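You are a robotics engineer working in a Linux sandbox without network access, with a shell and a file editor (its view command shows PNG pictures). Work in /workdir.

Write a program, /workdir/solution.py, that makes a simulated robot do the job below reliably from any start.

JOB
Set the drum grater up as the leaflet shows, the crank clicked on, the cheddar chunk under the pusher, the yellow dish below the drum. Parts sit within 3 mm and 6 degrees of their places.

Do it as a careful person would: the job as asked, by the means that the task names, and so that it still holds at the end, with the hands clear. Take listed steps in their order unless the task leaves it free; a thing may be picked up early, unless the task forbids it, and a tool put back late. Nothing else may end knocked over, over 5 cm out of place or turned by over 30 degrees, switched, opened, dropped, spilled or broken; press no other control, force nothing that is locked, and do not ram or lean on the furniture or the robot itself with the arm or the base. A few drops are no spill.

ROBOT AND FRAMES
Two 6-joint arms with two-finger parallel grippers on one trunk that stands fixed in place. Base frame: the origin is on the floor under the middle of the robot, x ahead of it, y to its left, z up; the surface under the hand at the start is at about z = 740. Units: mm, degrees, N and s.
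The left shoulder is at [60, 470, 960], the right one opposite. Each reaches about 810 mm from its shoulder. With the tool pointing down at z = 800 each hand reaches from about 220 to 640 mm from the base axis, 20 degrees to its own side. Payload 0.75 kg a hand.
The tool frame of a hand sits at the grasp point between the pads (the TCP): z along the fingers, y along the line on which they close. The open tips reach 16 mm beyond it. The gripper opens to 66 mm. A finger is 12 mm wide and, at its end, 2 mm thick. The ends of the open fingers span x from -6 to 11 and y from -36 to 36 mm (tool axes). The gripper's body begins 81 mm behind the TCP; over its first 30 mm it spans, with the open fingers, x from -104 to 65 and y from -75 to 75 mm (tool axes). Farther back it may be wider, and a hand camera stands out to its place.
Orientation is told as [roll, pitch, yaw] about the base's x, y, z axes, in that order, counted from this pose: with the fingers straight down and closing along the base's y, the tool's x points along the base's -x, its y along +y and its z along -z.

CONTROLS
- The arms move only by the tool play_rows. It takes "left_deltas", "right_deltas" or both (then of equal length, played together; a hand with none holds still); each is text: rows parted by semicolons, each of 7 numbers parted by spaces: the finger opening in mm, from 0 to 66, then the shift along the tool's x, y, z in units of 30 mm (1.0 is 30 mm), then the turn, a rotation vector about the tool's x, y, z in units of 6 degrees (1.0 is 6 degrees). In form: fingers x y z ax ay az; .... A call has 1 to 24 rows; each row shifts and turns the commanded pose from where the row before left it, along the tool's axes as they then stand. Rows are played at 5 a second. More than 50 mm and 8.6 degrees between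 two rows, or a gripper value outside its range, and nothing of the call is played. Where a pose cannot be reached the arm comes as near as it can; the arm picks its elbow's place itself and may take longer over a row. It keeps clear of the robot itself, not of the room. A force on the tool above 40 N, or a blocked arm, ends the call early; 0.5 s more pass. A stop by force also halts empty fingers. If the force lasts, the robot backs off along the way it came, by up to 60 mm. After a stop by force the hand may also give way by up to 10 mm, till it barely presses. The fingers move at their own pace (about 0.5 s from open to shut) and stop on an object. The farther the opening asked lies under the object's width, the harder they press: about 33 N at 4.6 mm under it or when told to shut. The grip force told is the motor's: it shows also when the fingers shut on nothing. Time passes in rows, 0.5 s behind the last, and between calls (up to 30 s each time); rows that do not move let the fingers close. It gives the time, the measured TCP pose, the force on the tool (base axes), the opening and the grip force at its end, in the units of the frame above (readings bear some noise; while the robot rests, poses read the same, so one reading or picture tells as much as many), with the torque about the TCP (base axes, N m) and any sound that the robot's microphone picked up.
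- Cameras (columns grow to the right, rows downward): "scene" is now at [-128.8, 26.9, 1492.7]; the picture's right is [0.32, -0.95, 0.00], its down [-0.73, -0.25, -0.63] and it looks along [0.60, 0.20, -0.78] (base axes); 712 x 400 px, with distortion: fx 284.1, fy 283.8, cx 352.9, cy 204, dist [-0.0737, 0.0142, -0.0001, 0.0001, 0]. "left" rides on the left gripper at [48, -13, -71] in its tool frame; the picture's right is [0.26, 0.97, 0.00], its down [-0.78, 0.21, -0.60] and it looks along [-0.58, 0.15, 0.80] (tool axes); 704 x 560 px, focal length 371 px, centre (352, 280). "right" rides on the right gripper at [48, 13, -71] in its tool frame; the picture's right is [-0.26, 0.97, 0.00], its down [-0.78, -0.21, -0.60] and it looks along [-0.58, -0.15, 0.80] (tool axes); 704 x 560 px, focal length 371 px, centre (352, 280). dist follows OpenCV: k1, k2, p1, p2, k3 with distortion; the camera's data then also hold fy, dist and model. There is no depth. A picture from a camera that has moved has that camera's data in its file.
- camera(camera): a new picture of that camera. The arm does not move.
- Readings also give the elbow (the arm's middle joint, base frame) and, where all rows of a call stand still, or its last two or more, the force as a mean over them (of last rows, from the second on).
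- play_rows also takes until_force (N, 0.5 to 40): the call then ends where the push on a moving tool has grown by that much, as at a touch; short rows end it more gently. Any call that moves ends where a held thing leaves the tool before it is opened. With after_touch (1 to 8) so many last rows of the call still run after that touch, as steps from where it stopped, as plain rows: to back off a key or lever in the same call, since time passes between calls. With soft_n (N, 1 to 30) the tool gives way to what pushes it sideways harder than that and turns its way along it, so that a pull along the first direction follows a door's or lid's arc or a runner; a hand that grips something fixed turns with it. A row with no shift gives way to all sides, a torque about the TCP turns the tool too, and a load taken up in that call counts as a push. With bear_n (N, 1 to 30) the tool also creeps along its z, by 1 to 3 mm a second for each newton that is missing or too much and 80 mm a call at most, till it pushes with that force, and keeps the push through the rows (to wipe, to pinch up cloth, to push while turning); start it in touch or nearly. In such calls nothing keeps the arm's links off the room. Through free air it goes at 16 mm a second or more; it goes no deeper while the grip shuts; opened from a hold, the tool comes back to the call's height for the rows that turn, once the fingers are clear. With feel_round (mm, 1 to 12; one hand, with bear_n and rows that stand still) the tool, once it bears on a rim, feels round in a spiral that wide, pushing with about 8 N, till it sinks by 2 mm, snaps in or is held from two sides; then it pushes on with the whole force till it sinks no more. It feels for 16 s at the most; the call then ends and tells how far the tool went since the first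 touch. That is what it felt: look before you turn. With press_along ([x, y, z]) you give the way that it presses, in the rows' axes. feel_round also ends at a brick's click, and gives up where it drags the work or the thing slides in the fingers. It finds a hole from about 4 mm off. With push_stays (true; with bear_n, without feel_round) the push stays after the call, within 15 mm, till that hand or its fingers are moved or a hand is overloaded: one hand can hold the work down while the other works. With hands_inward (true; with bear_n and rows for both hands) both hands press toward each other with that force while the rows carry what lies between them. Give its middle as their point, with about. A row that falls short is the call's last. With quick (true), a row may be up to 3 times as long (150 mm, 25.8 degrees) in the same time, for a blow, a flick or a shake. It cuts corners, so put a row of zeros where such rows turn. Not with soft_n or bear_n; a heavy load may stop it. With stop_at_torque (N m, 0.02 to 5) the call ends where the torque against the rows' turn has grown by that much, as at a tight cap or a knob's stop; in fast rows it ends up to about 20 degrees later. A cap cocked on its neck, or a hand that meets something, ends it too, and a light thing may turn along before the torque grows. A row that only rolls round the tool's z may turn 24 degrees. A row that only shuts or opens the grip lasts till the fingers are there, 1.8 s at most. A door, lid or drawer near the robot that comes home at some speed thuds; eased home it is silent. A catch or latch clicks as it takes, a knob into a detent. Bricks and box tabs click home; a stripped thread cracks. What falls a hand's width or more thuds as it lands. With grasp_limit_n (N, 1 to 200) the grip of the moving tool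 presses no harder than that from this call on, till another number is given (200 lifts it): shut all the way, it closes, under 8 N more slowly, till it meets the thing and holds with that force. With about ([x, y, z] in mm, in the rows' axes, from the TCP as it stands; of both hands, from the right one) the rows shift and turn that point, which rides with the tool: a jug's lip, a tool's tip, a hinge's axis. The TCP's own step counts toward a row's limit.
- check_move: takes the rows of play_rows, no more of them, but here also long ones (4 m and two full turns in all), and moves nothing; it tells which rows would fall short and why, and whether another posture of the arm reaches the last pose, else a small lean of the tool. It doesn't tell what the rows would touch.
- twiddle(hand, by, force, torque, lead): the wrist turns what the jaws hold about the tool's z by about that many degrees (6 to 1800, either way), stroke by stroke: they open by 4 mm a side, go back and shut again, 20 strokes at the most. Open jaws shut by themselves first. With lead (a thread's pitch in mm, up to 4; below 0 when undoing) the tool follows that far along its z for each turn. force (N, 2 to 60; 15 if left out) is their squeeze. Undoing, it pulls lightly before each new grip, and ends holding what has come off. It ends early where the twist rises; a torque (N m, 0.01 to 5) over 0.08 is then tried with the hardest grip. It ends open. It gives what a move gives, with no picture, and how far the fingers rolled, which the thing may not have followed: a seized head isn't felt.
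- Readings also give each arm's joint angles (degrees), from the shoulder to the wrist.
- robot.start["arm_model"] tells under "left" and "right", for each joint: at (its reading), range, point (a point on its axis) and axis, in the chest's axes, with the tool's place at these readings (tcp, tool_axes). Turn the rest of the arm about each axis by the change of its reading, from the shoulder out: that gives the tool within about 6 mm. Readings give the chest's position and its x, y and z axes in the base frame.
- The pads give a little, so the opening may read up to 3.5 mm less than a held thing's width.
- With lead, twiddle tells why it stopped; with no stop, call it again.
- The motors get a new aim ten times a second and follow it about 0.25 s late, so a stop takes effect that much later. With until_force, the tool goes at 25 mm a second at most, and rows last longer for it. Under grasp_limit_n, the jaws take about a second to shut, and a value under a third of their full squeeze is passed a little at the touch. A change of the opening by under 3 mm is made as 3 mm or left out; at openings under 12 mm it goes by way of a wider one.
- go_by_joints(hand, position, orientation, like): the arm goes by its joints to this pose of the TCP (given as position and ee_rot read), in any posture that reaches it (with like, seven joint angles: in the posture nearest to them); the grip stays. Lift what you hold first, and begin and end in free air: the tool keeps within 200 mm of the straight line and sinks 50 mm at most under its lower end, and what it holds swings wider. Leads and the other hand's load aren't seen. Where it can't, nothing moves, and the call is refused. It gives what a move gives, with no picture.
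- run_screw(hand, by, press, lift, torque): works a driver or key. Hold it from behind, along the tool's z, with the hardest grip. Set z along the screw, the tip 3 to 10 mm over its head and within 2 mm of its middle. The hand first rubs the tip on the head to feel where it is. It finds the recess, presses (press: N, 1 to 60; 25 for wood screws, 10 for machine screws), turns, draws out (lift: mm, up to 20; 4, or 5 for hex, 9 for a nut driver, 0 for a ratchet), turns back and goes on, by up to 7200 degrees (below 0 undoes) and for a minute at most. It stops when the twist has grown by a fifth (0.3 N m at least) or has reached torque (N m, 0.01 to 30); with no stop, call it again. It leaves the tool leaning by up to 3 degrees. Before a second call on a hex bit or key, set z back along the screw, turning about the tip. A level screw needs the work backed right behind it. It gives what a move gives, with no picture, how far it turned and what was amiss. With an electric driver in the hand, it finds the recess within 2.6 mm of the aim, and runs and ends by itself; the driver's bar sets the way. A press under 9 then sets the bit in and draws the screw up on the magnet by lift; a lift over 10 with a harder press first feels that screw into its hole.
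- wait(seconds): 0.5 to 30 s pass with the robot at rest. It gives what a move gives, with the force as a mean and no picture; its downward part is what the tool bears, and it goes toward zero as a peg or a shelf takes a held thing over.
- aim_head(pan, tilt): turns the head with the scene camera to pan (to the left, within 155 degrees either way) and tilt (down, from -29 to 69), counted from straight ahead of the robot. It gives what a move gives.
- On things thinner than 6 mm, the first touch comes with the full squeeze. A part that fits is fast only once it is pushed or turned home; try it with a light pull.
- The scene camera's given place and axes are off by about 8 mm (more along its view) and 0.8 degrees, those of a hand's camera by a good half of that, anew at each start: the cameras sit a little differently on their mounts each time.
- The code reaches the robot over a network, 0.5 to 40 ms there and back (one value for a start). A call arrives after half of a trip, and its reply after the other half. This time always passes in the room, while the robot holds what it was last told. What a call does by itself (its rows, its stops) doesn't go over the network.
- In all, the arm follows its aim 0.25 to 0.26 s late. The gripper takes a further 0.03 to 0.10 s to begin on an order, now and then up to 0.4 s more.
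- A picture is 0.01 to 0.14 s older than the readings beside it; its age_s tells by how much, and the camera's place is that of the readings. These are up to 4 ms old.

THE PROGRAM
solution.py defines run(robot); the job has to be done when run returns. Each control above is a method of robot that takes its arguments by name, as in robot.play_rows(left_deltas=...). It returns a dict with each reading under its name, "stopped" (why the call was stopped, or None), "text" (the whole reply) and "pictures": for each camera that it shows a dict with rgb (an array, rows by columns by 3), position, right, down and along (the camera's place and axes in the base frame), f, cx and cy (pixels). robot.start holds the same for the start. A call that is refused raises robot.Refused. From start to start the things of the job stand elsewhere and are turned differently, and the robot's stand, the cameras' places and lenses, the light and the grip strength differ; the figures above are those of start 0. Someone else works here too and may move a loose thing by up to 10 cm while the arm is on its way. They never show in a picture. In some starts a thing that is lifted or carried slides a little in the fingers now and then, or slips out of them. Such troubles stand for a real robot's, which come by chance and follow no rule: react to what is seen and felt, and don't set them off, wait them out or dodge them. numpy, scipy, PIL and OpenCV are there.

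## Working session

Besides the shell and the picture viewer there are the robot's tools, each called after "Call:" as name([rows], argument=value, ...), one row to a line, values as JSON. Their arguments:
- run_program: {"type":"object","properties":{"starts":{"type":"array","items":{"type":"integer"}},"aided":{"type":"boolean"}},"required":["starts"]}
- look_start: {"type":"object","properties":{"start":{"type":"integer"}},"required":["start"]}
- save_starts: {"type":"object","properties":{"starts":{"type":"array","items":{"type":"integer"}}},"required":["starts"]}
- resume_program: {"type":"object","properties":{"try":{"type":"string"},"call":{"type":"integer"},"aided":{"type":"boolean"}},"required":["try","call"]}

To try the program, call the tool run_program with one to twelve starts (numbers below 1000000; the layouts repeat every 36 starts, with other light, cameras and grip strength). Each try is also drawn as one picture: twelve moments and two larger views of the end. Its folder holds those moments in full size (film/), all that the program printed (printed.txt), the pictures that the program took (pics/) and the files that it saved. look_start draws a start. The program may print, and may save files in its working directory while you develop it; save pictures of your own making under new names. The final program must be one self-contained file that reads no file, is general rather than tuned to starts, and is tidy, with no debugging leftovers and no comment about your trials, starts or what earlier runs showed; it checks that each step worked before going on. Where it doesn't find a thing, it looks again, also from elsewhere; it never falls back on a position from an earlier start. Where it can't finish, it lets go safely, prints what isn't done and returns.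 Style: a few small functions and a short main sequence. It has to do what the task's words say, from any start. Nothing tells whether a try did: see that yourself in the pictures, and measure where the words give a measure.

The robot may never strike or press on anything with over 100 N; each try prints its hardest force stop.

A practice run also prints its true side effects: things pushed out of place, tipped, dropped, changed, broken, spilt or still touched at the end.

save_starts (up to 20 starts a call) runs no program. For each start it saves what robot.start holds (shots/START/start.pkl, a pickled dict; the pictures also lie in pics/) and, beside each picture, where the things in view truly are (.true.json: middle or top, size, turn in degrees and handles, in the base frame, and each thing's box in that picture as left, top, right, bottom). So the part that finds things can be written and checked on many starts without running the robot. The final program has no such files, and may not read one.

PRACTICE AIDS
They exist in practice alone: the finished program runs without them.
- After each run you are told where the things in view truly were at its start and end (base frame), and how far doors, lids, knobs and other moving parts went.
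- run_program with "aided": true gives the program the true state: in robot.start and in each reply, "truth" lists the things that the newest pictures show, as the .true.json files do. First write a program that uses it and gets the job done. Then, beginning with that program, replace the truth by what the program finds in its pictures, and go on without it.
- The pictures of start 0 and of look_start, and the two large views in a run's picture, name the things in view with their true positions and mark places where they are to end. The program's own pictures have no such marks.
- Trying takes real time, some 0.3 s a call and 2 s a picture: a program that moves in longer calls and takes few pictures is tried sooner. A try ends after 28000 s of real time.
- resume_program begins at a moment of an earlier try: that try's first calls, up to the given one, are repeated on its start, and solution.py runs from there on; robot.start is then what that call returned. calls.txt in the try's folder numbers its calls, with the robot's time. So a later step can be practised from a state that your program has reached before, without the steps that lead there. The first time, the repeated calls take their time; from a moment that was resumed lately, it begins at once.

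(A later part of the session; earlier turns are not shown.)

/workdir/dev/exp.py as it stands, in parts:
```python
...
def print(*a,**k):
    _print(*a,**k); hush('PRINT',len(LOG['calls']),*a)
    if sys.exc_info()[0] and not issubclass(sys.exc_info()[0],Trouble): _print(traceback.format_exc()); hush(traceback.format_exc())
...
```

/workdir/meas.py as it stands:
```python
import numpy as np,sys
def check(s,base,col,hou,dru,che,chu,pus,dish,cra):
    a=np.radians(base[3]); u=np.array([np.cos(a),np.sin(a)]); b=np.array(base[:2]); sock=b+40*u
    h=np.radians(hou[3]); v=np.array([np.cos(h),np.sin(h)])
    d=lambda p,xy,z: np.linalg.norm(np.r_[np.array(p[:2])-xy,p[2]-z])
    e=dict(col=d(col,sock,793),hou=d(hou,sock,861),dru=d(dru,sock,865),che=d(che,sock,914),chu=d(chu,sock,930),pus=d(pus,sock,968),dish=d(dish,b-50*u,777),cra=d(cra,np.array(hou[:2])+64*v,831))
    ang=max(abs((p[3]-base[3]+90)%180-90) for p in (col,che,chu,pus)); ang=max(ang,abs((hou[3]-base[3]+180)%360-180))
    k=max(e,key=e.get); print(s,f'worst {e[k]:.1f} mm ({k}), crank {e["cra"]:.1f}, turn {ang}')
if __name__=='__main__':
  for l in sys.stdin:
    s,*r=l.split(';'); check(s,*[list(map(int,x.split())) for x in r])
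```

Call:
run_program(starts=[396,398,400,403,405,408,411,415,417,420,426,431])

```text
start 396: the program ran to its end; ended at 1030 s after 485 calls; force stops 0; side effects: none; picture: runs/065_start396/film.png
truly, at the start (base frame, mm): grater base middle [551.0, -9.0, 760.0], turned 99.0 degrees; grater column middle [348.0, -106.0, 777.0], turned 136.0 degrees; grater housing middle [582.0, 184.0, 790.0], turned 103.0 degrees; shredding drum middle [433.0, -71.0, 795.0], turned 1.0 degrees; cheddar chunk middle [615.0, -249.0, 761.0], turned 172.0 degrees; feed chute middle [494.0, -252.0, 770.0], turned -68.0 degrees; food pusher middle [570.0, -191.0, 773.0], turned 180.0 degrees; yellow dish middle [406.0, 197.0, 761.0], turned -33.0 degrees; grater crank middle [347.0, -199.0, 752.0], turned 104.0 degrees; cinnamon tin middle [485.0, 320.0, 748.0], turned 0.0 degrees
truly, at the end (base frame, mm): grater base middle [551.0, -9.0, 760.0], turned 99.0 degrees; grater column middle [545.0, 30.0, 793.0], turned 99.0 degrees; grater housing middle [545.0, 30.0, 861.0], turned 99.0 degrees; shredding drum middle [545.0, 29.0, 865.0], turned -170.0 degrees; cheddar chunk middle [545.0, 29.0, 914.0], turned 99.0 degrees; feed chute middle [546.0, 31.0, 930.0], turned 99.0 degrees; food pusher middle [544.0, 30.0, 968.0], turned 99.0 degrees; yellow dish middle [559.0, -58.0, 777.0], turned -37.0 degrees; grater crank middle [534.0, 92.0, 831.0], turned -170.0 degrees; yellow mailer right inner wall middle [441.0, 427.0, 741.0], turned to 0.0 degrees (shut 90.0, open 0.0); cinnamon tin middle [485.0, 320.0, 748.0], turned 0.0 degrees; yellow mailer right wall top middle [441.0, 459.0, 741.0], turned to 0.0 degrees (shut 90.0, open 0.0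); yellow mailer right outer wall middle [441.0, 492.0, 741.0], turned to -0.0 degrees (shut 90.0, open 0.0); yellow mailer right front ear middle [358.0, 501.0, 741.0], turned to -0.0 degrees (shut 90.0, open 0.0); yellow mailer right back ear middle [523.0, 501.0, 741.0], turned to 0.0 degrees (shut 90.0, open 0.0); yellow mailer front wall middle [357.0, 610.0, 741.0], turned to 0.0 degrees (shut 90.0, open 0.0)
truly, parts that move: yellow mailer right inner wall turns from 90 (shut) to 0 (open) degrees: 0 at the start, 0 to 0 on the way, 0 at the end; yellow mailer right wall top turns from 90 (shut) to 0 (open) degrees: 0 at the start, 0 to 0 on the way, 0 at the end; yellow mailer right outer wall turns from 90 (shut) to 0 (open) degrees: -0 at the start, -0 to -0 on the way, -0 at the end; yellow mailer right front ear turns from 90 (shut) to 0 (open) degrees: -0 at the start, -0 to -0 on the way, -0 at the end; yellow mailer right back ear turns from 90 (shut) to 0 (open) degrees: 0 at the start, 0 to 0 on the way, 0 at the end; yellow mailer front wall turns from 90 (shut) to 0 (open) degrees: 0 at the start, 0 to 0 on the way, 0 at the end; yellow mailer right lid wing turns from 90 (shut) to 0 (open) degrees: 0 at the start, 0 to 0 on the way, 0 at the end
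Looking again: stopped in row 8 (left hand): the held thing left the tool; the commanded pose is now the measured one.

start 398: the program ran to its end; ended at 1085 s after 536 calls; force stops 0; side effects: none; picture: runs/065_start398/film.png
truly, at the start (base frame, mm): grater base middle [530.0, 141.0, 760.0], turned 94.0 degrees; grater column middle [391.0, 38.0, 777.0], turned -13.0 degrees; grater housing middle [541.0, 327.0, 790.0], turned -136.0 degrees; shredding drum middle [379.0, 144.0, 795.0], turned -59.0 degrees; cheddar chunk middle [574.0, -14.0, 761.0], turned -144.0 degrees; feed chute middle [302.0, -73.0, 770.0], turned 70.0 degrees; food pusher middle [397.0, -160.0, 773.0], turned 174.0 degrees; yellow dish middle [318.0, 355.0, 761.0], turned -83.0 degrees; grater crank middle [486.0, -71.0, 752.0], turned -94.0 degrees; cinnamon tin middle [435.0, 420.0, 748.0], turned 0.0 degrees; yellow mailer right inner wall middle [391.0, 527.0, 741.0], turned to 0.0 degrees (shut 90.0, open 0.0); yellow mailer right wall top middle [391.0, 559.0, 741.0], turned to 0.0 degrees (shut 90.0, open 0.0)
truly, at the end (base frame, mm): grater base middle [530.0, 22.0, 760.0], turned 91.0 degrees; grater column middle [529.0, 62.0, 793.0], turned -89.0 degrees; grater housing middle [530.0, 62.0, 861.0], turned 91.0 degrees; shredding drum middle [529.0, 61.0, 865.0], turned 1.0 degrees; cheddar chunk middle [529.0, 60.0, 914.0], turned -89.0 degrees; feed chute middle [530.0, 61.0, 930.0], turned 91.0 degrees; food pusher middle [528.0, 61.0, 968.0], turned -89.0 degrees; yellow dish middle [531.0, -27.0, 777.0], turned -86.0 degrees; grater crank middle [529.0, 125.0, 831.0], turned -108.0 degrees; cinnamon tin middle [435.0, 420.0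, 748.0], turned 0.0 degrees; yellow mailer right inner wall middle [391.0, 527.0, 741.0], turned to 0.0 degrees (shut 90.0, open 0.0); yellow mailer right wall top middle [391.0, 559.0, 741.0], turned to 0.0 degrees (shut 90.0, open 0.0); yellow mailer right outer wall middle [391.0, 592.0, 741.0], turned to -0.0 degrees (shut 90.0, open 0.0); yellow mailer right back ear middle [473.0, 601.0, 741.0], turned to 0.0 degrees (shut 90.0, open 0.0); yellow mailer right front ear middle [308.0, 601.0, 741.0], turned to -0.0 degrees (shut 90.0, open 0.0); yellow mailer right lid wing middle [556.0, 611.0, 741.0], turned to 0.0 degrees (shut 90.0, open 0.0)
truly, parts that move: yellow mailer right inner wall turns from 90 (shut) to 0 (open) degrees: 0 at the start, 0 to 0 on the way, 0 at the end; yellow mailer right wall top turns from 90 (shut) to 0 (open) degrees: 0 at the start, 0 to 0 on the way, 0 at the end; yellow mailer right outer wall turns from 90 (shut) to 0 (open) degrees: -0 at the start, -0 to -0 on the way, -0 at the end; yellow mailer right back ear turns from 90 (shut) to 0 (open) degrees: 0 at the start, 0 to 0 on the way, 0 at the end; yellow mailer right front ear turns from 90 (shut) to 0 (open) degrees: -0 at the start, -0 to -0 on the way, -0 at the end; yellow mailer right lid wing turns from 90 (shut) to 0 (open) degrees: 0 at the start, 0 to 0 on the way, 0 at the end; yellow mailer front wall turns from 90 (shut) to 0 (open) degrees: 0 at the start, 0 to 0 on the way, 0 at the end

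start 400: the program ran to its end; ended at 1299 s after 606 calls; force stops 0; side effects: none; picture: runs/065_start400/film.png
truly, at the start (base frame, mm): grater base middle [361.0, -60.0, 760.0], turned 179.0 degrees; grater column middle [349.0, 30.0, 777.0], turned -94.0 degrees; grater housing middle [552.0, 105.0, 790.0], turned 89.0 degrees; shredding drum middle [443.0, 162.0, 795.0], turned -44.0 degrees; cheddar chunk middle [330.0, 228.0, 761.0], turned -71.0 degrees; feed chute middle [385.0, -256.0, 770.0], turned 13.0 degrees; food pusher middle [390.0, -165.0, 773.0], turned -176.0 degrees; yellow dish middle [315.0, 119.0, 761.0], turned -80.0 degrees; grater crank middle [529.0, -82.0, 752.0], turned -180.0 degrees; cinnamon tin middle [435.0, 320.0, 748.0], turned 0.0 degrees
truly, at the end (base frame, mm): grater base middle [361.0, -60.0, 760.0], turned 179.0 degrees; grater column middle [321.0, -59.0, 793.0], turned -1.0 degrees; grater housing middle [321.0, -59.0, 861.0], turned 179.0 degrees; cheddar chunk middle [320.0, -58.0, 914.0], turned -1.0 degrees; feed chute middle [321.0, -59.0, 930.0], turned 179.0 degrees; food pusher middle [320.0, -58.0, 968.0], turned 179.0 degrees; yellow dish middle [411.0, -62.0, 777.0], turned -61.0 degrees; grater crank middle [257.0, -56.0, 831.0], turned 88.0 degrees; cinnamon tin middle [435.0, 320.0, 748.0], turned 0.0 degrees; yellow mailer right inner wall middle [391.0, 427.0, 741.0], turned to 0.0 degrees (shut 90.0, open 0.0); yellow mailer right wall top middle [391.0, 459.0, 741.0], turned to 0.0 degrees (shut 90.0, open 0.0); yellow mailer right outer wall middle [391.0, 492.0, 741.0], turned to -0.0 degrees (shut 90.0, open 0.0); yellow mailer right back ear middle [473.0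, 501.0, 741.0], turned to 0.0 degrees (shut 90.0, open 0.0); yellow mailer right front ear middle [308.0, 501.0, 741.0], turned to -0.0 degrees (shut 90.0, open 0.0); yellow mailer right lid wing middle [556.0, 511.0, 741.0], turned to 0.0 degrees (shut 90.0, open 0.0); yellow mailer middle [391.0, 610.0, 741.0], turned -90.0 degrees
truly, parts that move: yellow mailer right inner wall turns from 90 (shut) to 0 (open) degrees: 0 at the start, 0 to 0 on the way, 0 at the end; yellow mailer right wall top turns from 90 (shut) to 0 (open) degrees: 0 at the start, 0 to 0 on the way, 0 at the end; yellow mailer right outer wall turns from 90 (shut) to 0 (open) degrees: -0 at the start, -0 to -0 on the way, -0 at the end; yellow mailer right back ear turns from 90 (shut) to 0 (open) degrees: 0 at the start, 0 to 0 on the way, 0 at the end; yellow mailer right front ear turns from 90 (shut) to 0 (open) degrees: -0 at the start, -0 to -0 on the way, -0 at the end; yellow mailer right lid wing turns from 90 (shut) to 0 (open) degrees: 0 at the start, 0 to 0 on the way, 0 at the end; yellow mailer front wall turns from 90 (shut) to 0 (open) degrees: 0 at the start, 0 to 0 on the way, 0 at the end; yellow mailer lid turns from 90 (shut) to 0 (open) degrees: -0 at the start, -0 to -0 on the way, -0 at the end
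Looking again: the drum does not sit right.
Looking again: the drum does not sit right.
Looking again: the cheddar has turned in the fingers.

start 403: the program ran to its end; ended at 941 s after 438 calls; force stops 0; side effects: none; picture: runs/065_start403/film.png
truly, at the start (base frame, mm): grater base middle [485.0, 20.0, 760.0], turned -90.0 degrees; grater column middle [277.0, -88.0, 777.0], turned -49.0 degrees; grater housing middle [537.0, 288.0, 790.0], turned -141.0 degrees; shredding drum middle [433.0, 175.0, 795.0], turned 50.0 degrees; cheddar chunk middle [551.0, -119.0, 761.0], turned 84.0 degrees; feed chute middle [344.0, 37.0, 770.0], turned -27.0 degrees; food pusher middle [381.0, -100.0, 773.0], turned 172.0 degrees; yellow dish middle [301.0, 176.0, 761.0], turned 138.0 degrees; grater crank middle [532.0, -207.0, 752.0], turned 126.0 degrees; cinnamon tin middle [435.0, 370.0, 748.0], turned 0.0 degrees
truly, at the end (base frame, mm): grater base middle [485.0, 20.0, 760.0], turned -90.0 degrees; grater column middle [485.0, -20.0, 793.0], turned -90.0 degrees; grater housing middle [485.0, -20.0, 861.0], turned -90.0 degrees; shredding drum middle [486.0, -20.0, 865.0], turned -180.0 degrees; cheddar chunk middle [486.0, -19.0, 914.0], turned 90.0 degrees; feed chute middle [485.0, -20.0, 930.0], turned 90.0 degrees; food pusher middle [486.0, -20.0, 968.0], turned -90.0 degrees; yellow dish middle [486.0, 70.0, 777.0], turned -133.0 degrees; grater crank middle [487.0, -83.0, 831.0], turned 2.0 degrees; cinnamon tin middle [435.0, 370.0, 748.0], turned 0.0 degrees; yellow mailer right inner wall middle [391.0, 477.0, 741.0], turned to 0.0 degrees (shut 90.0, open 0.0); yellow mailer right wall top middle [391.0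, 509.0, 741.0], turned to 0.0 degrees (shut 90.0, open 0.0); yellow mailer right outer wall middle [391.0, 542.0, 741.0], turned to -0.0 degrees (shut 90.0, open 0.0); yellow mailer right back ear middle [473.0, 551.0, 741.0], turned to 0.0 degrees (shut 90.0, open 0.0); yellow mailer right front ear middle [308.0, 551.0, 741.0], turned to -0.0 degrees (shut 90.0, open 0.0); yellow mailer right lid wing middle [556.0, 561.0, 741.0], turned to 0.0 degrees (shut 90.0, open 0.0)
truly, parts that move: yellow mailer right inner wall turns from 90 (shut) to 0 (open) degrees: 0 at the start, 0 to 0 on the way, 0 at the end; yellow mailer right wall top turns from 90 (shut) to 0 (open) degrees: 0 at the start, 0 to 0 on the way, 0 at the end; yellow mailer right outer wall turns from 90 (shut) to 0 (open) degrees: -0 at the start, -0 to -0 on the way, -0 at the end; yellow mailer right back ear turns from 90 (shut) to 0 (open) degrees: 0 at the start, 0 to 0 on the way, 0 at the end; yellow mailer right front ear turns from 90 (shut) to 0 (open) degrees: -0 at the start, -0 to -0 on the way, -0 at the end; yellow mailer right lid wing turns from 90 (shut) to 0 (open) degrees: 0 at the start, 0 to 0 on the way, 0 at the end; yellow mailer front wall turns from 90 (shut) to 0 (open) degrees: 0 at the start, 0 to 0 on the way, 0 at the end

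start 405: the program ran to its end; ended at 1502 s after 686 calls; force stops 0; side effects: none; picture: runs/065_start405/film.png
truly, at the start (base frame, mm): grater base middle [589.0, -6.0, 760.0], turned 0.0 degrees; grater column middle [487.0, 114.0, 777.0], turned -38.0 degrees; grater housing middle [405.0, 102.0, 790.0], turned -112.0 degrees; shredding drum middle [622.0, 280.0, 795.0], turned -91.0 degrees; cheddar chunk middle [374.0, 9.0, 761.0], turned 16.0 degrees; feed chute middle [408.0, -67.0, 770.0], turned -14.0 degrees; food pusher middle [525.0, -172.0, 773.0], turned -170.0 degrees; yellow dish middle [429.0, 275.0, 761.0], turned 111.0 degrees; grater crank middle [669.0, -134.0, 752.0], turned 88.0 degrees
truly, at the end (base frame, mm): grater base middle [530.0, -3.0, 760.0], turned -77.0 degrees; grater column middle [539.0, -42.0, 793.0], turned 103.0 degrees; grater housing middle [538.0, -42.0, 861.0], turned -76.0 degrees; shredding drum middle [539.0, -42.0, 865.0], turned 16.0 degrees; cheddar chunk middle [539.0, -42.0, 914.0], turned -76.0 degrees; feed chute middle [539.0, -42.0, 930.0], turned -77.0 degrees; food pusher middle [540.0, -42.0, 968.0], turned -77.0 degrees; yellow dish middle [519.0, 45.0, 777.0], turned -63.0 degrees; grater crank middle [554.0, -104.0, 831.0], turned 16.0 degrees; cinnamon tin middle [535.0, 420.0, 748.0], turned 0.0 degrees; yellow mailer right inner wall middle [491.0, 527.0, 741.0], turned to 0.0 degrees (shut 90.0, open 0.0); yellow mailer right wall top middle [491.0, 559.0, 741.0], turned to 0.0 degrees (shut 90.0, open 0.0); yellow mailer right front ear middle [408.0, 601.0, 741.0], turned to -0.0 degrees (shut 90.0, open 0.0); yellow mailer right outer wall middle [491.0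, 592.0, 741.0], turned to -0.0 degrees (shut 90.0, open 0.0); yellow mailer right back ear middle [573.0, 601.0, 741.0], turned to 0.0 degrees (shut 90.0, open 0.0)
truly, parts that move: yellow mailer right inner wall turns from 90 (shut) to 0 (open) degrees: 0 at the start, 0 to 0 on the way, 0 at the end; yellow mailer right wall top turns from 90 (shut) to 0 (open) degrees: 0 at the start, 0 to 0 on the way, 0 at the end; yellow mailer right front ear turns from 90 (shut) to 0 (open) degrees: -0 at the start, -0 to -0 on the way, -0 at the end; yellow mailer right outer wall turns from 90 (shut) to 0 (open) degrees: -0 at the start, -0 to -0 on the way, -0 at the end; yellow mailer right back ear turns from 90 (shut) to 0 (open) degrees: 0 at the start, 0 to 0 on the way, 0 at the end; yellow mailer right lid wing turns from 90 (shut) to 0 (open) degrees: 0 at the start, 0 to 0 on the way, 0 at the end
Looking again: stopped in row 4 (right hand): the held thing left the tool; the commanded pose is now the measured one.
Looking again: stopped in row 1 (right hand): the held thing left the tool; the commanded pose is now the measured one.
Looking again: stopped in row 1 (right hand): the held thing left the tool; the commanded pose is now the measured one.

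start 408: the program ran to its end; ended at 995 s after 466 calls; force stops 0; side effects: none; picture: runs/065_start408/film.png
truly, at the start (base frame, mm): grater base middle [541.0, 127.0, 760.0], turned -107.0 degrees; grater column middle [316.0, 43.0, 777.0], turned -22.0 degrees; grater housing middle [572.0, 319.0, 790.0], turned -99.0 degrees; shredding drum middle [413.0, 170.0, 795.0], turned -8.0 degrees; cheddar chunk middle [398.0, 10.0, 761.0], turned 124.0 degrees; feed chute middle [485.0, -39.0, 770.0], turned 5.0 degrees; food pusher middle [375.0, -87.0, 773.0], turned 111.0 degrees; yellow dish middle [351.0, 272.0, 761.0], turned 176.0 degrees; grater crank middle [567.0, -51.0, 763.0], turned -104.0 degrees; cinnamon tin middle [485.0, 470.0, 748.0], turned 0.0 degrees
truly, at the end (base frame, mm): grater base middle [541.0, 127.0, 760.0], turned -107.0 degrees; grater column middle [529.0, 89.0, 793.0], turned -107.0 degrees; grater housing middle [529.0, 90.0, 861.0], turned -107.0 degrees; shredding drum middle [529.0, 90.0, 865.0], turned -36.0 degrees; cheddar chunk middle [530.0, 89.0, 914.0], turned 73.0 degrees; feed chute middle [529.0, 90.0, 930.0], turned 73.0 degrees; food pusher middle [530.0, 90.0, 968.0], turned 73.0 degrees; yellow dish middle [557.0, 175.0, 778.0], turned -94.0 degrees; grater crank middle [511.0, 29.0, 831.0], turned -7.0 degrees; cinnamon tin middle [485.0, 470.0, 748.0], turned 0.0 degrees; yellow mailer right inner wall middle [440.0, 577.0, 741.0], turned to 0.0 degrees (shut 90.0, open 0.0); yellow mailer right wall top middle [440.0, 609.0, 741.0], turned to 0.0 degrees (shut 90.0, open 0.0); yellow mailer right outer wall middle [440.0, 642.0, 741.0], turned to -0.0 degrees (shut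 90.0, open 0.0); yellow mailer right front ear middle [358.0, 652.0, 741.0], turned to -0.0 degrees (shut 90.0, open 0.0); yellow mailer right back ear middle [522.0, 652.0, 741.0], turned to 0.0 degrees (shut 90.0, open 0.0)
truly, parts that move: yellow mailer right inner wall turns from 90 (shut) to 0 (open) degrees: 0 at the start, 0 to 0 on the way, 0 at the end; yellow mailer right wall top turns from 90 (shut) to 0 (open) degrees: 0 at the start, 0 to 0 on the way, 0 at the end; yellow mailer right outer wall turns from 90 (shut) to 0 (open) degrees: -0 at the start, -0 to -0 on the way, -0 at the end; yellow mailer right front ear turns from 90 (shut) to 0 (open) degrees: -0 at the start, -0 to -0 on the way, -0 at the end; yellow mailer right back ear turns from 90 (shut) to 0 (open) degrees: 0 at the start, 0 to 0 on the way, 0 at the end; yellow mailer right lid wing turns from 90 (shut) to 0 (open) degrees: 0 at the start, 0 to 0 on the way, 0 at the end
Looking again: cannot make out the housing.

start 411: the program ran to its end; ended at 1213 s after 549 calls; force stops 0; side effects: none; picture: runs/065_start411/film.png
truly, at the start (base frame, mm): grater base middle [488.0, 40.0, 760.0], turned -89.0 degrees; grater column middle [361.0, 92.0, 777.0], turned 131.0 degrees; grater housing middle [546.0, 244.0, 790.0], turned 116.0 degrees; shredding drum middle [441.0, 283.0, 795.0], turned -107.0 degrees; cheddar chunk middle [370.0, -7.0, 761.0], turned -49.0 degrees; feed chute middle [331.0, -136.0, 770.0], turned -110.0 degrees; food pusher middle [440.0, -116.0, 773.0], turned -102.0 degrees; yellow dish middle [324.0, 251.0, 761.0], turned -103.0 degrees; grater crank middle [588.0, 86.0, 752.0], turned -81.0 degrees; cinnamon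 tin middle [435.0, 370.0, 748.0], turned 0.0 degrees; yellow mailer right inner wall middle [391.0, 477.0, 741.0], turned to 0.0 degrees (shut 90.0, open 0.0); yellow mailer right wall top middle [391.0, 509.0, 741.0], turned to 0.0 degrees (shut 90.0, open 0.0); yellow mailer right outer wall middle [391.0, 542.0, 741.0], turned to -0.0 degrees (shut 90.0, open 0.0); yellow mailer right back ear middle [473.0, 551.0, 741.0], turned to 0.0 degrees (shut 90.0, open 0.0); yellow mailer right front ear middle [308.0, 551.0, 741.0], turned to -0.0 degrees (shut 90.0, open 0.0); yellow mailer right lid wing middle [556.0, 561.0, 741.0], turned to 0.0 degrees (shut 90.0, open 0.0)
truly, at the end (base frame, mm): grater base middle [488.0, 40.0, 760.0], turned -89.0 degrees; grater column middle [489.0, 0.0, 793.0], turned 91.0 degrees; grater housing middle [489.0, 0.0, 861.0], turned -89.0 degrees; shredding drum middle [489.0, 1.0, 865.0], turned -2.0 degrees; cheddar chunk middle [488.0, 1.0, 914.0], turned -89.0 degrees; feed chute middle [489.0, 0.0, 930.0], turned 91.0 degrees; food pusher middle [488.0, 1.0, 968.0], turned 90.0 degrees; yellow dish middle [487.0, 90.0, 777.0], turned -10.0 degrees; grater crank middle [488.0, -63.0, 831.0], turned 179.0 degrees; cinnamon tin middle [435.0, 370.0, 748.0], turned 0.0 degrees; yellow mailer right inner wall middle [391.0, 477.0, 741.0], turned to 0.0 degrees (shut 90.0, open 0.0); yellow mailer right wall top middle [391.0, 509.0, 741.0], turned to 0.0 degrees (shut 90.0, open 0.0); yellow mailer right outer wall middle [391.0, 542.0, 741.0], turned to -0.0 degrees (shut 90.0, open 0.0); yellow mailer right back ear middle [473.0, 551.0, 741.0], turned to 0.0 degrees (shut 90.0, open 0.0); yellow mailer right front ear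 middle [308.0, 551.0, 741.0], turned to -0.0 degrees (shut 90.0, open 0.0); yellow mailer right lid wing middle [556.0, 561.0, 741.0], turned to 0.0 degrees (shut 90.0, open 0.0)
truly, parts that move: yellow mailer right inner wall turns from 90 (shut) to 0 (open) degrees: 0 at the start, 0 to 0 on the way, 0 at the end; yellow mailer right wall top turns from 90 (shut) to 0 (open) degrees: 0 at the start, 0 to 0 on the way, 0 at the end; yellow mailer right outer wall turns from 90 (shut) to 0 (open) degrees: -0 at the start, -0 to -0 on the way, -0 at the end; yellow mailer right back ear turns from 90 (shut) to 0 (open) degrees: 0 at the start, 0 to 0 on the way, 0 at the end; yellow mailer right front ear turns from 90 (shut) to 0 (open) degrees: -0 at the start, -0 to -0 on the way, -0 at the end; yellow mailer right lid wing turns from 90 (shut) to 0 (open) degrees: 0 at the start, 0 to 0 on the way, 0 at the end; yellow mailer front wall turns from 90 (shut) to 0 (open) degrees: 0 at the start, 0 to 0 on the way, 0 at the end; yellow mailer lid turns from 90 (shut) to 0 (open) degrees: -0 at the start, -0 to -0 on the way, -0 at the end

start 415: the program ran to its end; ended at 859 s after 411 calls; force stops 0; side effects: none; picture: runs/065_start415/film.png
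truly, at the start (base frame, mm): grater base middle [485.0, 70.0, 760.0], turned -90.0 degrees; grater column middle [388.0, 212.0, 777.0], turned -51.0 degrees; grater housing middle [559.0, 231.0, 790.0], turned 6.0 degrees; shredding drum middle [292.0, -43.0, 795.0], turned -18.0 degrees; cheddar chunk middle [322.0, 47.0, 761.0], turned -56.0 degrees; feed chute middle [348.0, 129.0, 770.0], turned 93.0 degrees; food pusher middle [433.0, -150.0, 773.0], turned -112.0 degrees; yellow dish middle [304.0, 267.0, 761.0], turned 177.0 degrees; grater crank middle [531.0, -100.0, 752.0], turned 135.0 degrees; cinnamon tin middle [435.0, 420.0, 748.0], turned 0.0 degrees
truly, at the end (base frame, mm): grater base middle [485.0, 70.0, 760.0], turned -90.0 degrees; grater column middle [485.0, 30.0, 793.0], turned 90.0 degrees; grater housing middle [485.0, 29.0, 861.0], turned -90.0 degrees; shredding drum middle [485.0, 30.0, 865.0], turned -180.0 degrees; cheddar chunk middle [486.0, 29.0, 914.0], turned -90.0 degrees; feed chute middle [485.0, 29.0, 930.0], turned 90.0 degrees; food pusher middle [486.0, 28.0, 968.0], turned -90.0 degrees; yellow dish middle [486.0, 119.0, 777.0], turned -94.0 degrees; grater crank middle [486.0, -34.0, 831.0], turned 4.0 degrees; cinnamon tin middle [435.0, 420.0, 748.0], turned 0.0 degrees; yellow mailer right inner wall middle [391.0, 527.0, 741.0], turned to 0.0 degrees (shut 90.0, open 0.0); yellow mailer right wall top middle [391.0, 559.0, 741.0], turned to 0.0 degrees (shut 90.0, open 0.0); yellow mailer right outer wall middle [391.0, 592.0, 741.0], turned to -0.0 degrees (shut 90.0, open 0.0); yellow mailer right back ear middle [473.0, 601.0, 741.0], turned to 0.0 degrees (shut 90.0, open 0.0); yellow mailer right front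 ear middle [308.0, 601.0, 741.0], turned to -0.0 degrees (shut 90.0, open 0.0); yellow mailer right lid wing middle [556.0, 611.0, 741.0], turned to 0.0 degrees (shut 90.0, open 0.0)
truly, parts that move: yellow mailer right inner wall turns from 90 (shut) to 0 (open) degrees: 0 at the start, 0 to 0 on the way, 0 at the end; yellow mailer right wall top turns from 90 (shut) to 0 (open) degrees: 0 at the start, 0 to 0 on the way, 0 at the end; yellow mailer right outer wall turns from 90 (shut) to 0 (open) degrees: -0 at the start, -0 to -0 on the way, -0 at the end; yellow mailer right back ear turns from 90 (shut) to 0 (open) degrees: 0 at the start, 0 to 0 on the way, 0 at the end; yellow mailer right front ear turns from 90 (shut) to 0 (open) degrees: -0 at the start, -0 to -0 on the way, -0 at the end; yellow mailer right lid wing turns from 90 (shut) to 0 (open) degrees: 0 at the start, 0 to 0 on the way, 0 at the end

start 417: the program ran to its end; ended at 1613 s after 706 calls; force stops 0; side effects: none; picture: runs/065_start417/film.png
truly, at the start (base frame, mm): grater base middle [491.0, -21.0, 760.0], turned 113.0 degrees; grater column middle [433.0, -187.0, 777.0], turned -99.0 degrees; grater housing middle [582.0, 208.0, 790.0], turned -45.0 degrees; shredding drum middle [325.0, -50.0, 795.0], turned -55.0 degrees; cheddar chunk middle [470.0, 191.0, 761.0], turned -60.0 degrees; feed chute middle [349.0, -148.0, 770.0], turned 36.0 degrees; food pusher middle [599.0, -179.0, 773.0], turned -84.0 degrees; yellow dish middle [357.0, 177.0, 761.0], turned -114.0 degrees; grater crank middle [614.0, -261.0, 752.0], turned -163.0 degrees; cinnamon tin middle [485.0, 320.0, 748.0], turned 0.0 degrees; yellow mailer right inner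 wall middle [441.0, 427.0, 741.0], turned to 0.0 degrees (shut 90.0, open 0.0); yellow mailer right wall top middle [441.0, 459.0, 741.0], turned to 0.0 degrees (shut 90.0, open 0.0); yellow mailer right front ear middle [358.0, 501.0, 741.0], turned to -0.0 degrees (shut 90.0, open 0.0); yellow mailer right outer wall middle [441.0, 492.0, 741.0], turned to -0.0 degrees (shut 90.0, open 0.0)
truly, at the end (base frame, mm): grater base middle [491.0, -21.0, 760.0], turned 113.0 degrees; grater column middle [475.0, 16.0, 793.0], turned -68.0 degrees; grater housing middle [475.0, 17.0, 861.0], turned 111.0 degrees; shredding drum middle [475.0, 17.0, 865.0], turned 21.0 degrees; cheddar chunk middle [474.0, 18.0, 914.0], turned -69.0 degrees; feed chute middle [476.0, 18.0, 930.0], turned -69.0 degrees; food pusher middle [474.0, 18.0, 968.0], turned -69.0 degrees; yellow dish middle [511.0, -67.0, 777.0], turned -58.0 degrees; grater crank middle [452.0, 76.0, 831.0], turned -150.0 degrees; yellow mailer right inner wall middle [441.0, 427.0, 741.0], turned to 0.0 degrees (shut 90.0, open 0.0); cinnamon tin middle [485.0, 320.0, 748.0], turned 0.0 degrees; yellow mailer right wall top middle [441.0, 459.0, 741.0], turned to 0.0 degrees (shut 90.0, open 0.0); yellow mailer right outer wall middle [441.0, 492.0, 741.0], turned to -0.0 degrees (shut 90.0, open 0.0); yellow mailer right front ear middle [358.0, 501.0, 741.0], turned to -0.0 degrees (shut 90.0, open 0.0); yellow mailer right back ear middle [523.0, 501.0, 741.0], turned to 0.0 degrees (shut 90.0, open 0.0); yellow mailer middle [441.0, 610.0, 741.0], turned -90.0 degrees
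truly, parts that move: yellow mailer right inner wall turns from 90 (shut) to 0 (open) degrees: 0 at the start, 0 to 0 on the way, 0 at the end; yellow mailer right wall top turns from 90 (shut) to 0 (open) degrees: 0 at the start, 0 to 0 on the way, 0 at the end; yellow mailer right front ear turns from 90 (shut) to 0 (open) degrees: -0 at the start, -0 to -0 on the way, -0 at the end; yellow mailer right outer wall turns from 90 (shut) to 0 (open) degrees: -0 at the start, -0 to -0 on the way, -0 at the end; yellow mailer right back ear turns from 90 (shut) to 0 (open) degrees: 0 at the start, 0 to 0 on the way, 0 at the end; yellow mailer front wall turns from 90 (shut) to 0 (open) degrees: 0 at the start, 0 to 0 on the way, 0 at the end; yellow mailer right lid wing turns from 90 (shut) to 0 (open) degrees: 0 at the start, 0 to 0 on the way, 0 at the end
Looking again: the drum is not where it was.
Looking again: stopped in row 6 (right hand): the held thing left the tool; the commanded pose is now the measured one.
Looking again: something holds up the right hand.

start 420: the program ran to its end; ended at 1024 s after 463 calls; force stops 0; side effects: none; picture: runs/065_start420/film.png
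truly, at the start (base frame, mm): grater base middle [486.0, 73.0, 760.0], turned -90.0 degrees; grater column middle [524.0, -85.0, 777.0], turned -30.0 degrees; grater housing middle [537.0, 351.0, 790.0], turned -93.0 degrees; shredding drum middle [420.0, 295.0, 795.0], turned 168.0 degrees; cheddar chunk middle [605.0, 114.0, 761.0], turned -37.0 degrees; feed chute middle [290.0, 137.0, 770.0], turned 18.0 degrees; food pusher middle [425.0, -101.0, 773.0], turned -41.0 degrees; yellow dish middle [321.0, 358.0, 761.0], turned 96.0 degrees; grater crank middle [310.0, 2.0, 752.0], turned -155.0 degrees; cinnamon tin middle [435.0, 420.0, 748.0], turned 0.0 degrees; yellow mailer right inner wall middle [391.0, 527.0, 741.0], turned to 0.0 degrees (shut 90.0, open 0.0); yellow mailer right wall top middle [391.0, 559.0, 741.0], turned to 0.0 degrees (shut 90.0, open 0.0); leaflet middle [770.0, 79.0, 873.0], turned -96.0 degrees
truly, at the end (base frame, mm): grater base middle [486.0, 73.0, 760.0], turned -90.0 degrees; grater column middle [486.0, 33.0, 793.0], turned 90.0 degrees; grater housing middle [486.0, 33.0, 861.0], turned -90.0 degrees; shredding drum middle [486.0, 33.0, 865.0], turned 179.0 degrees; cheddar chunk middle [486.0, 31.0, 914.0], turned -90.0 degrees; feed chute middle [486.0, 33.0, 930.0], turned 91.0 degrees; food pusher middle [485.0, 32.0, 968.0], turned 91.0 degrees; yellow dish middle [486.0, 122.0, 778.0], turned -175.0 degrees; grater crank middle [485.0, -30.0, 831.0], turned 177.0 degrees; cinnamon tin middle [435.0, 420.0, 748.0], turned 0.0 degrees; yellow mailer right inner wall middle [391.0, 527.0, 741.0], turned to 0.0 degrees (shut 90.0, open 0.0); yellow mailer right wall top middle [391.0, 559.0, 741.0], turned to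 0.0 degrees (shut 90.0, open 0.0); yellow mailer right outer wall middle [391.0, 592.0, 741.0], turned to -0.0 degrees (shut 90.0, open 0.0); yellow mailer right back ear middle [473.0, 601.0, 741.0], turned to 0.0 degrees (shut 90.0, open 0.0); yellow mailer right front ear middle [308.0, 601.0, 741.0], turned to -0.0 degrees (shut 90.0, open 0.0); yellow mailer right lid wing middle [556.0, 611.0, 741.0], turned to 0.0 degrees (shut 90.0, open 0.0)
truly, parts that move: yellow mailer right inner wall turns from 90 (shut) to 0 (open) degrees: 0 at the start, 0 to 0 on the way, 0 at the end; yellow mailer right wall top turns from 90 (shut) to 0 (open) degrees: 0 at the start, 0 to 0 on the way, 0 at the end; yellow mailer right outer wall turns from 90 (shut) to 0 (open) degrees: -0 at the start, -0 to -0 on the way, -0 at the end; yellow mailer right back ear turns from 90 (shut) to 0 (open) degrees: 0 at the start, 0 to 0 on the way, 0 at the end; yellow mailer right front ear turns from 90 (shut) to 0 (open) degrees: -0 at the start, -0 to -0 on the way, -0 at the end; yellow mailer right lid wing turns from 90 (shut) to 0 (open) degrees: 0 at the start, 0 to 0 on the way, 0 at the end
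Looking again: the dish is not where it was.

start 426: the program ran to its end; ended at 955 s after 458 calls; force stops 0; side effects: none; picture: runs/065_start426/film.png
truly, at the start (base frame, mm): grater base middle [485.0, 20.0, 760.0], turned -90.0 degrees; grater column middle [577.0, -9.0, 777.0], turned -83.0 degrees; grater housing middle [516.0, 216.0, 790.0], turned 125.0 degrees; shredding drum middle [329.0, -1.0, 795.0], turned -18.0 degrees; cheddar chunk middle [338.0, 101.0, 761.0], turned 166.0 degrees; feed chute middle [587.0, -123.0, 770.0], turned -88.0 degrees; food pusher middle [408.0, -202.0, 773.0], turned -20.0 degrees; yellow dish middle [344.0, 259.0, 761.0], turned 126.0 degrees; grater crank middle [555.0, -219.0, 752.0], turned 47.0 degrees; cinnamon tin middle [435.0, 370.0, 748.0], turned 0.0 degrees; yellow mailer right inner wall middle [391.0, 477.0, 741.0], turned to 0.0 degrees (shut 90.0, open 0.0); leaflet middle [760.0, 91.0, 873.0], turned -99.0 degrees; yellow mailer right wall top middle [391.0, 509.0, 741.0], turned to 0.0 degrees (shut 90.0, open 0.0)
truly, at the end (base frame, mm): grater base middle [485.0, 20.0, 760.0], turned -90.0 degrees; grater column middle [485.0, -20.0, 793.0], turned -90.0 degrees; grater housing middle [484.0, -20.0, 861.0], turned -90.0 degrees; shredding drum middle [484.0, -20.0, 865.0], turned 0.0 degrees; cheddar chunk middle [484.0, -20.0, 914.0], turned 90.0 degrees; feed chute middle [484.0, -21.0, 930.0], turned -90.0 degrees; food pusher middle [483.0, -21.0, 968.0], turned 90.0 degrees; yellow dish middle [486.0, 71.0, 777.0], turned -141.0 degrees; grater crank middle [484.0, -83.0, 831.0], turned 177.0 degrees; cinnamon tin middle [435.0, 370.0, 748.0],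 turned 0.0 degrees; yellow mailer right inner wall middle [391.0, 477.0, 741.0], turned to 0.0 degrees (shut 90.0, open 0.0); yellow mailer right wall top middle [391.0, 509.0, 741.0], turned to 0.0 degrees (shut 90.0, open 0.0); yellow mailer right outer wall middle [391.0, 542.0, 741.0], turned to -0.0 degrees (shut 90.0, open 0.0); yellow mailer right back ear middle [473.0, 551.0, 741.0], turned to 0.0 degrees (shut 90.0, open 0.0); yellow mailer right front ear middle [308.0, 551.0, 741.0], turned to -0.0 degrees (shut 90.0, open 0.0); yellow mailer right lid wing middle [556.0, 561.0, 741.0], turned to 0.0 degrees (shut 90.0, open 0.0)
truly, parts that move: yellow mailer right inner wall turns from 90 (shut) to 0 (open) degrees: 0 at the start, 0 to 0 on the way, 0 at the end; yellow mailer right wall top turns from 90 (shut) to 0 (open) degrees: 0 at the start, 0 to 0 on the way, 0 at the end; yellow mailer right outer wall turns from 90 (shut) to 0 (open) degrees: -0 at the start, -0 to -0 on the way, -0 at the end; yellow mailer right back ear turns from 90 (shut) to 0 (open) degrees: 0 at the start, 0 to 0 on the way, 0 at the end; yellow mailer right front ear turns from 90 (shut) to 0 (open) degrees: -0 at the start, -0 to -0 on the way, -0 at the end; yellow mailer right lid wing turns from 90 (shut) to 0 (open) degrees: 0 at the start, 0 to 0 on the way, 0 at the end; yellow mailer front wall turns from 90 (shut) to 0 (open) degrees: 0 at the start, 0 to 0 on the way, 0 at the end

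start 431: the program ran to its end; ended at 1121 s after 512 calls; force stops 0; side effects: none; picture: runs/065_start431/film.png
truly, at the start (base frame, mm): grater base middle [455.0, 62.0, 760.0], turned 164.0 degrees; grater column middle [309.0, -107.0, 777.0], turned 21.0 degrees; grater housing middle [553.0, 270.0, 790.0], turned -11.0 degrees; shredding drum middle [282.0, 193.0, 795.0], turned 169.0 degrees; cheddar chunk middle [286.0, -166.0, 761.0], turned -159.0 degrees; feed chute middle [457.0, -175.0, 770.0], turned 16.0 degrees; food pusher middle [448.0, -84.0, 773.0], turned 116.0 degrees; yellow dish middle [397.0, 255.0, 761.0], turned -81.0 degrees; grater crank middle [548.0, -97.0, 752.0], turned 74.0 degrees; cinnamon tin middle [435.0, 420.0, 748.0], turned 0.0 degrees
truly, at the end (base frame, mm): grater base middle [455.0, 62.0, 760.0], turned 164.0 degrees; grater column middle [416.0, 73.0, 793.0], turned -15.0 degrees; grater housing middle [416.0, 73.0, 861.0], turned 165.0 degrees; shredding drum middle [416.0, 73.0, 865.0], turned -105.0 degrees; cheddar chunk middle [417.0, 72.0, 914.0], turned 165.0 degrees; feed chute middle [417.0, 72.0, 930.0], turned -15.0 degrees; food pusher middle [416.0, 71.0, 968.0], turned 165.0 degrees; yellow dish middle [504.0, 48.0, 777.0], turned 138.0 degrees; grater crank middle [354.0, 89.0, 831.0], turned -101.0 degrees; cinnamon tin middle [435.0, 420.0, 748.0], turned 0.0 degrees; yellow mailer right inner wall middle [391.0, 527.0, 741.0], turned to 0.0 degrees (shut 90.0, open 0.0); yellow mailer right wall top middle [391.0, 559.0, 741.0], turned to 0.0 degrees (shut 90.0, open 0.0); yellow mailer right outer wall middle [391.0, 592.0, 741.0], turned to -0.0 degrees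 (shut 90.0, open 0.0); yellow mailer right back ear middle [473.0, 601.0, 741.0], turned to 0.0 degrees (shut 90.0, open 0.0); yellow mailer right front ear middle [308.0, 601.0, 741.0], turned to -0.0 degrees (shut 90.0, open 0.0); yellow mailer right lid wing middle [556.0, 611.0, 741.0], turned to 0.0 degrees (shut 90.0, open 0.0)
truly, parts that move: yellow mailer right inner wall turns from 90 (shut) to 0 (open) degrees: 0 at the start, 0 to 0 on the way, 0 at the end; yellow mailer right wall top turns from 90 (shut) to 0 (open) degrees: 0 at the start, 0 to 0 on the way, 0 at the end; yellow mailer right outer wall turns from 90 (shut) to 0 (open) degrees: -0 at the start, -0 to -0 on the way, -0 at the end; yellow mailer right back ear turns from 90 (shut) to 0 (open) degrees: 0 at the start, 0 to 0 on the way, 0 at the end; yellow mailer right front ear turns from 90 (shut) to 0 (open) degrees: -0 at the start, -0 to -0 on the way, -0 at the end; yellow mailer right lid wing turns from 90 (shut) to 0 (open) degrees: 0 at the start, 0 to 0 on the way, 0 at the end
Looking again: the cheddar has turned in the fingers.
```

```bash
cd /workdir && python3 meas.py <<'E'
396;551 -9 760 99;545 30 793 99;545 30 861 99;545 29 865;545 29 914 99;546 31 930 99;544 30 968 99;559 -58 777;534 92 831
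398;530 22 760 91;529 62 793 -89;530 62 861 91;529 61 865;529 60 914 -89;530 61 930 91;528 61 968 -89;531 -27 777;529 125 831
400(drum not listed);361 -60 760 179;321 -59 793 -1;321 -59 861 179;321 -59 865;320 -58 914 -1;321 -59 930 179;320 -58 968 179;411 -62 777;257 -56 831
403;485 20 760 -90;485 -20 793 -90;485 -20 861 -90;486 -20 865;486 -19 914 90;485 -20 930 90;486 -20 968 -90;486 70 777;487 -83 831
405;530 -3 760 -77;539 -42 793 103;538 -42 861 -76;539 -42 865;539 -42 914 -76;539 -42 930 -77;540 -42 968 -77;519 45 777;554 -104 831
408;541 127 760 -107;529 89 793 -107;529 90 861 -107;529 90 865;530 89 914 73;529 90 930 73;530 90 968 73;557 175 778;511 29 831
411;488 40 760 -89;489 0 793 91;489 0 861 -89;489 1 865;488 1 914 -89;489 0 930 91;488 1 968 90;487 90 777;488 -63 831
415;485 70 760 -90;485 30 793 90;485 29 861 -90;485 30 865;486 29 914 -90;485 29 930 90;486 28 968 -90;486 119 777;486 -34 831
417;491 -21 760 113;475 16 793 -68;475 17 861 111;475 17 865;474 18 914 -69;476 18 930 -69;474 18 968 -69;511 -67 777;452 76 831
420;486 73 760 -90;486 33 793 90;486 33 861 -90;486 33 865;486 31 914 -90;486 33 930 91;485 32 968 91;486 122 778;485 -30 831
426;485 20 760 -90;485 -20 793 -90;484 -20 861 -90;484 -20 865;484 -20 914 90;484 -21 930 -90;483 -21 968 90;486 71 777;484 -83 831
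431;455 62 760 164;416 73 793 -15;416 73 861 165;416 73 865;417 72 914 165;417 72 930 -15;416 71 968 165;504 48 777;354 89 831
E
python3 - <<'E'
import cv2,glob,numpy as np
key=lambda f:int(f.split('/')[-1].split('_')[0])
ims=[]
for r in sorted(glob.glob('runs/065_*')):
    f=sorted(glob.glob(r+'/pics/*_scene.png'),key=key)[-1]
    im=cv2.resize(cv2.imread(f)[85:265,270:470],(250,225),interpolation=cv2.INTER_CUBIC); cv2.putText(im,r[-3:],(4,16),0,.6,(0,255,0),2); ims.append(im)
for f in sorted(glob.glob('runs/065_start400/pics/*.png'),key=key)[-6:]:
    im=cv2.resize(cv2.imread(f),(250,225),interpolation=cv2.INTER_AREA); cv2.putText(im,'400 '+f.split('/')[-1][:-4],(4,16),0,.5,(0,255,0),1); ims.append(im)
cv2.imwrite('v/a.png',np.vstack([np.hstack(ims[i:i+6]) for i in (0,6,12)]))
for s in (417,):
    L=[l.split() for l in open(f'runs/065_start{s}/calls.txt')]; print([l[0] for l in L if l[-1]=='aim_head'])
    F=[f.split('/')[-1][:-4] for f in sorted(glob.glob(f'runs/065_start{s}/pics/*.png'),key=key)][3:]
    C=[l[0] for l in L if l[-1]=='camera']
    for k,f in enumerate(F):
        if 'scene' in f: print(list(zip(C,F))[max(k-4,0):k+1])
E
```

```text
396 worst 1.6 mm (cra), crank 1.6, turn 0
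398 worst 2.0 mm (che), crank 1.0, turn 0
400(drum not listed) worst 1.9 mm (cra), crank 1.9, turn 0
403 worst 2.2 mm (cra), crank 2.2, turn 0
405 worst 1.0 mm (pus), crank 0.5, turn 1
408 worst 1.7 mm (dish), crank 0.7, turn 0
411 worst 2.3 mm (cra), crank 2.3, turn 1
415 worst 2.2 mm (pus), crank 1.4, turn 0
417 worst 2.6 mm (che), crank 0.8, turn 2
420 worst 2.0 mm (che), crank 1.4, turn 1
426 worst 2.2 mm (pus), crank 1.0, turn 0
431 worst 2.1 mm (pus), crank 0.6, turn 1
['3', '26', '143', '252', '329', '684']
[('4', '005_scene')]
[('12', '016_left'), ('16', '022_right'), ('19', '026_right'), ('23', '032_right'), ('27', '038_scene')]
[('133', '163_right'), ('135', '165_right'), ('137', '168_right'), ('139', '170_right'), ('144', '175_scene')]
[('231', '270_right'), ('236', '276_left'), ('240', '280_right'), ('242', '282_right'), ('253', '294_scene')]
[('318', '363_right'), ('319', '364_right'), ('321', '366_right'), ('326', '371_right'), ('330', '375_scene')]
[('672', '729_right'), ('676', '733_right'), ('679', '736_left'), ('680', '737_right'), ('685', '742_scene')]
```

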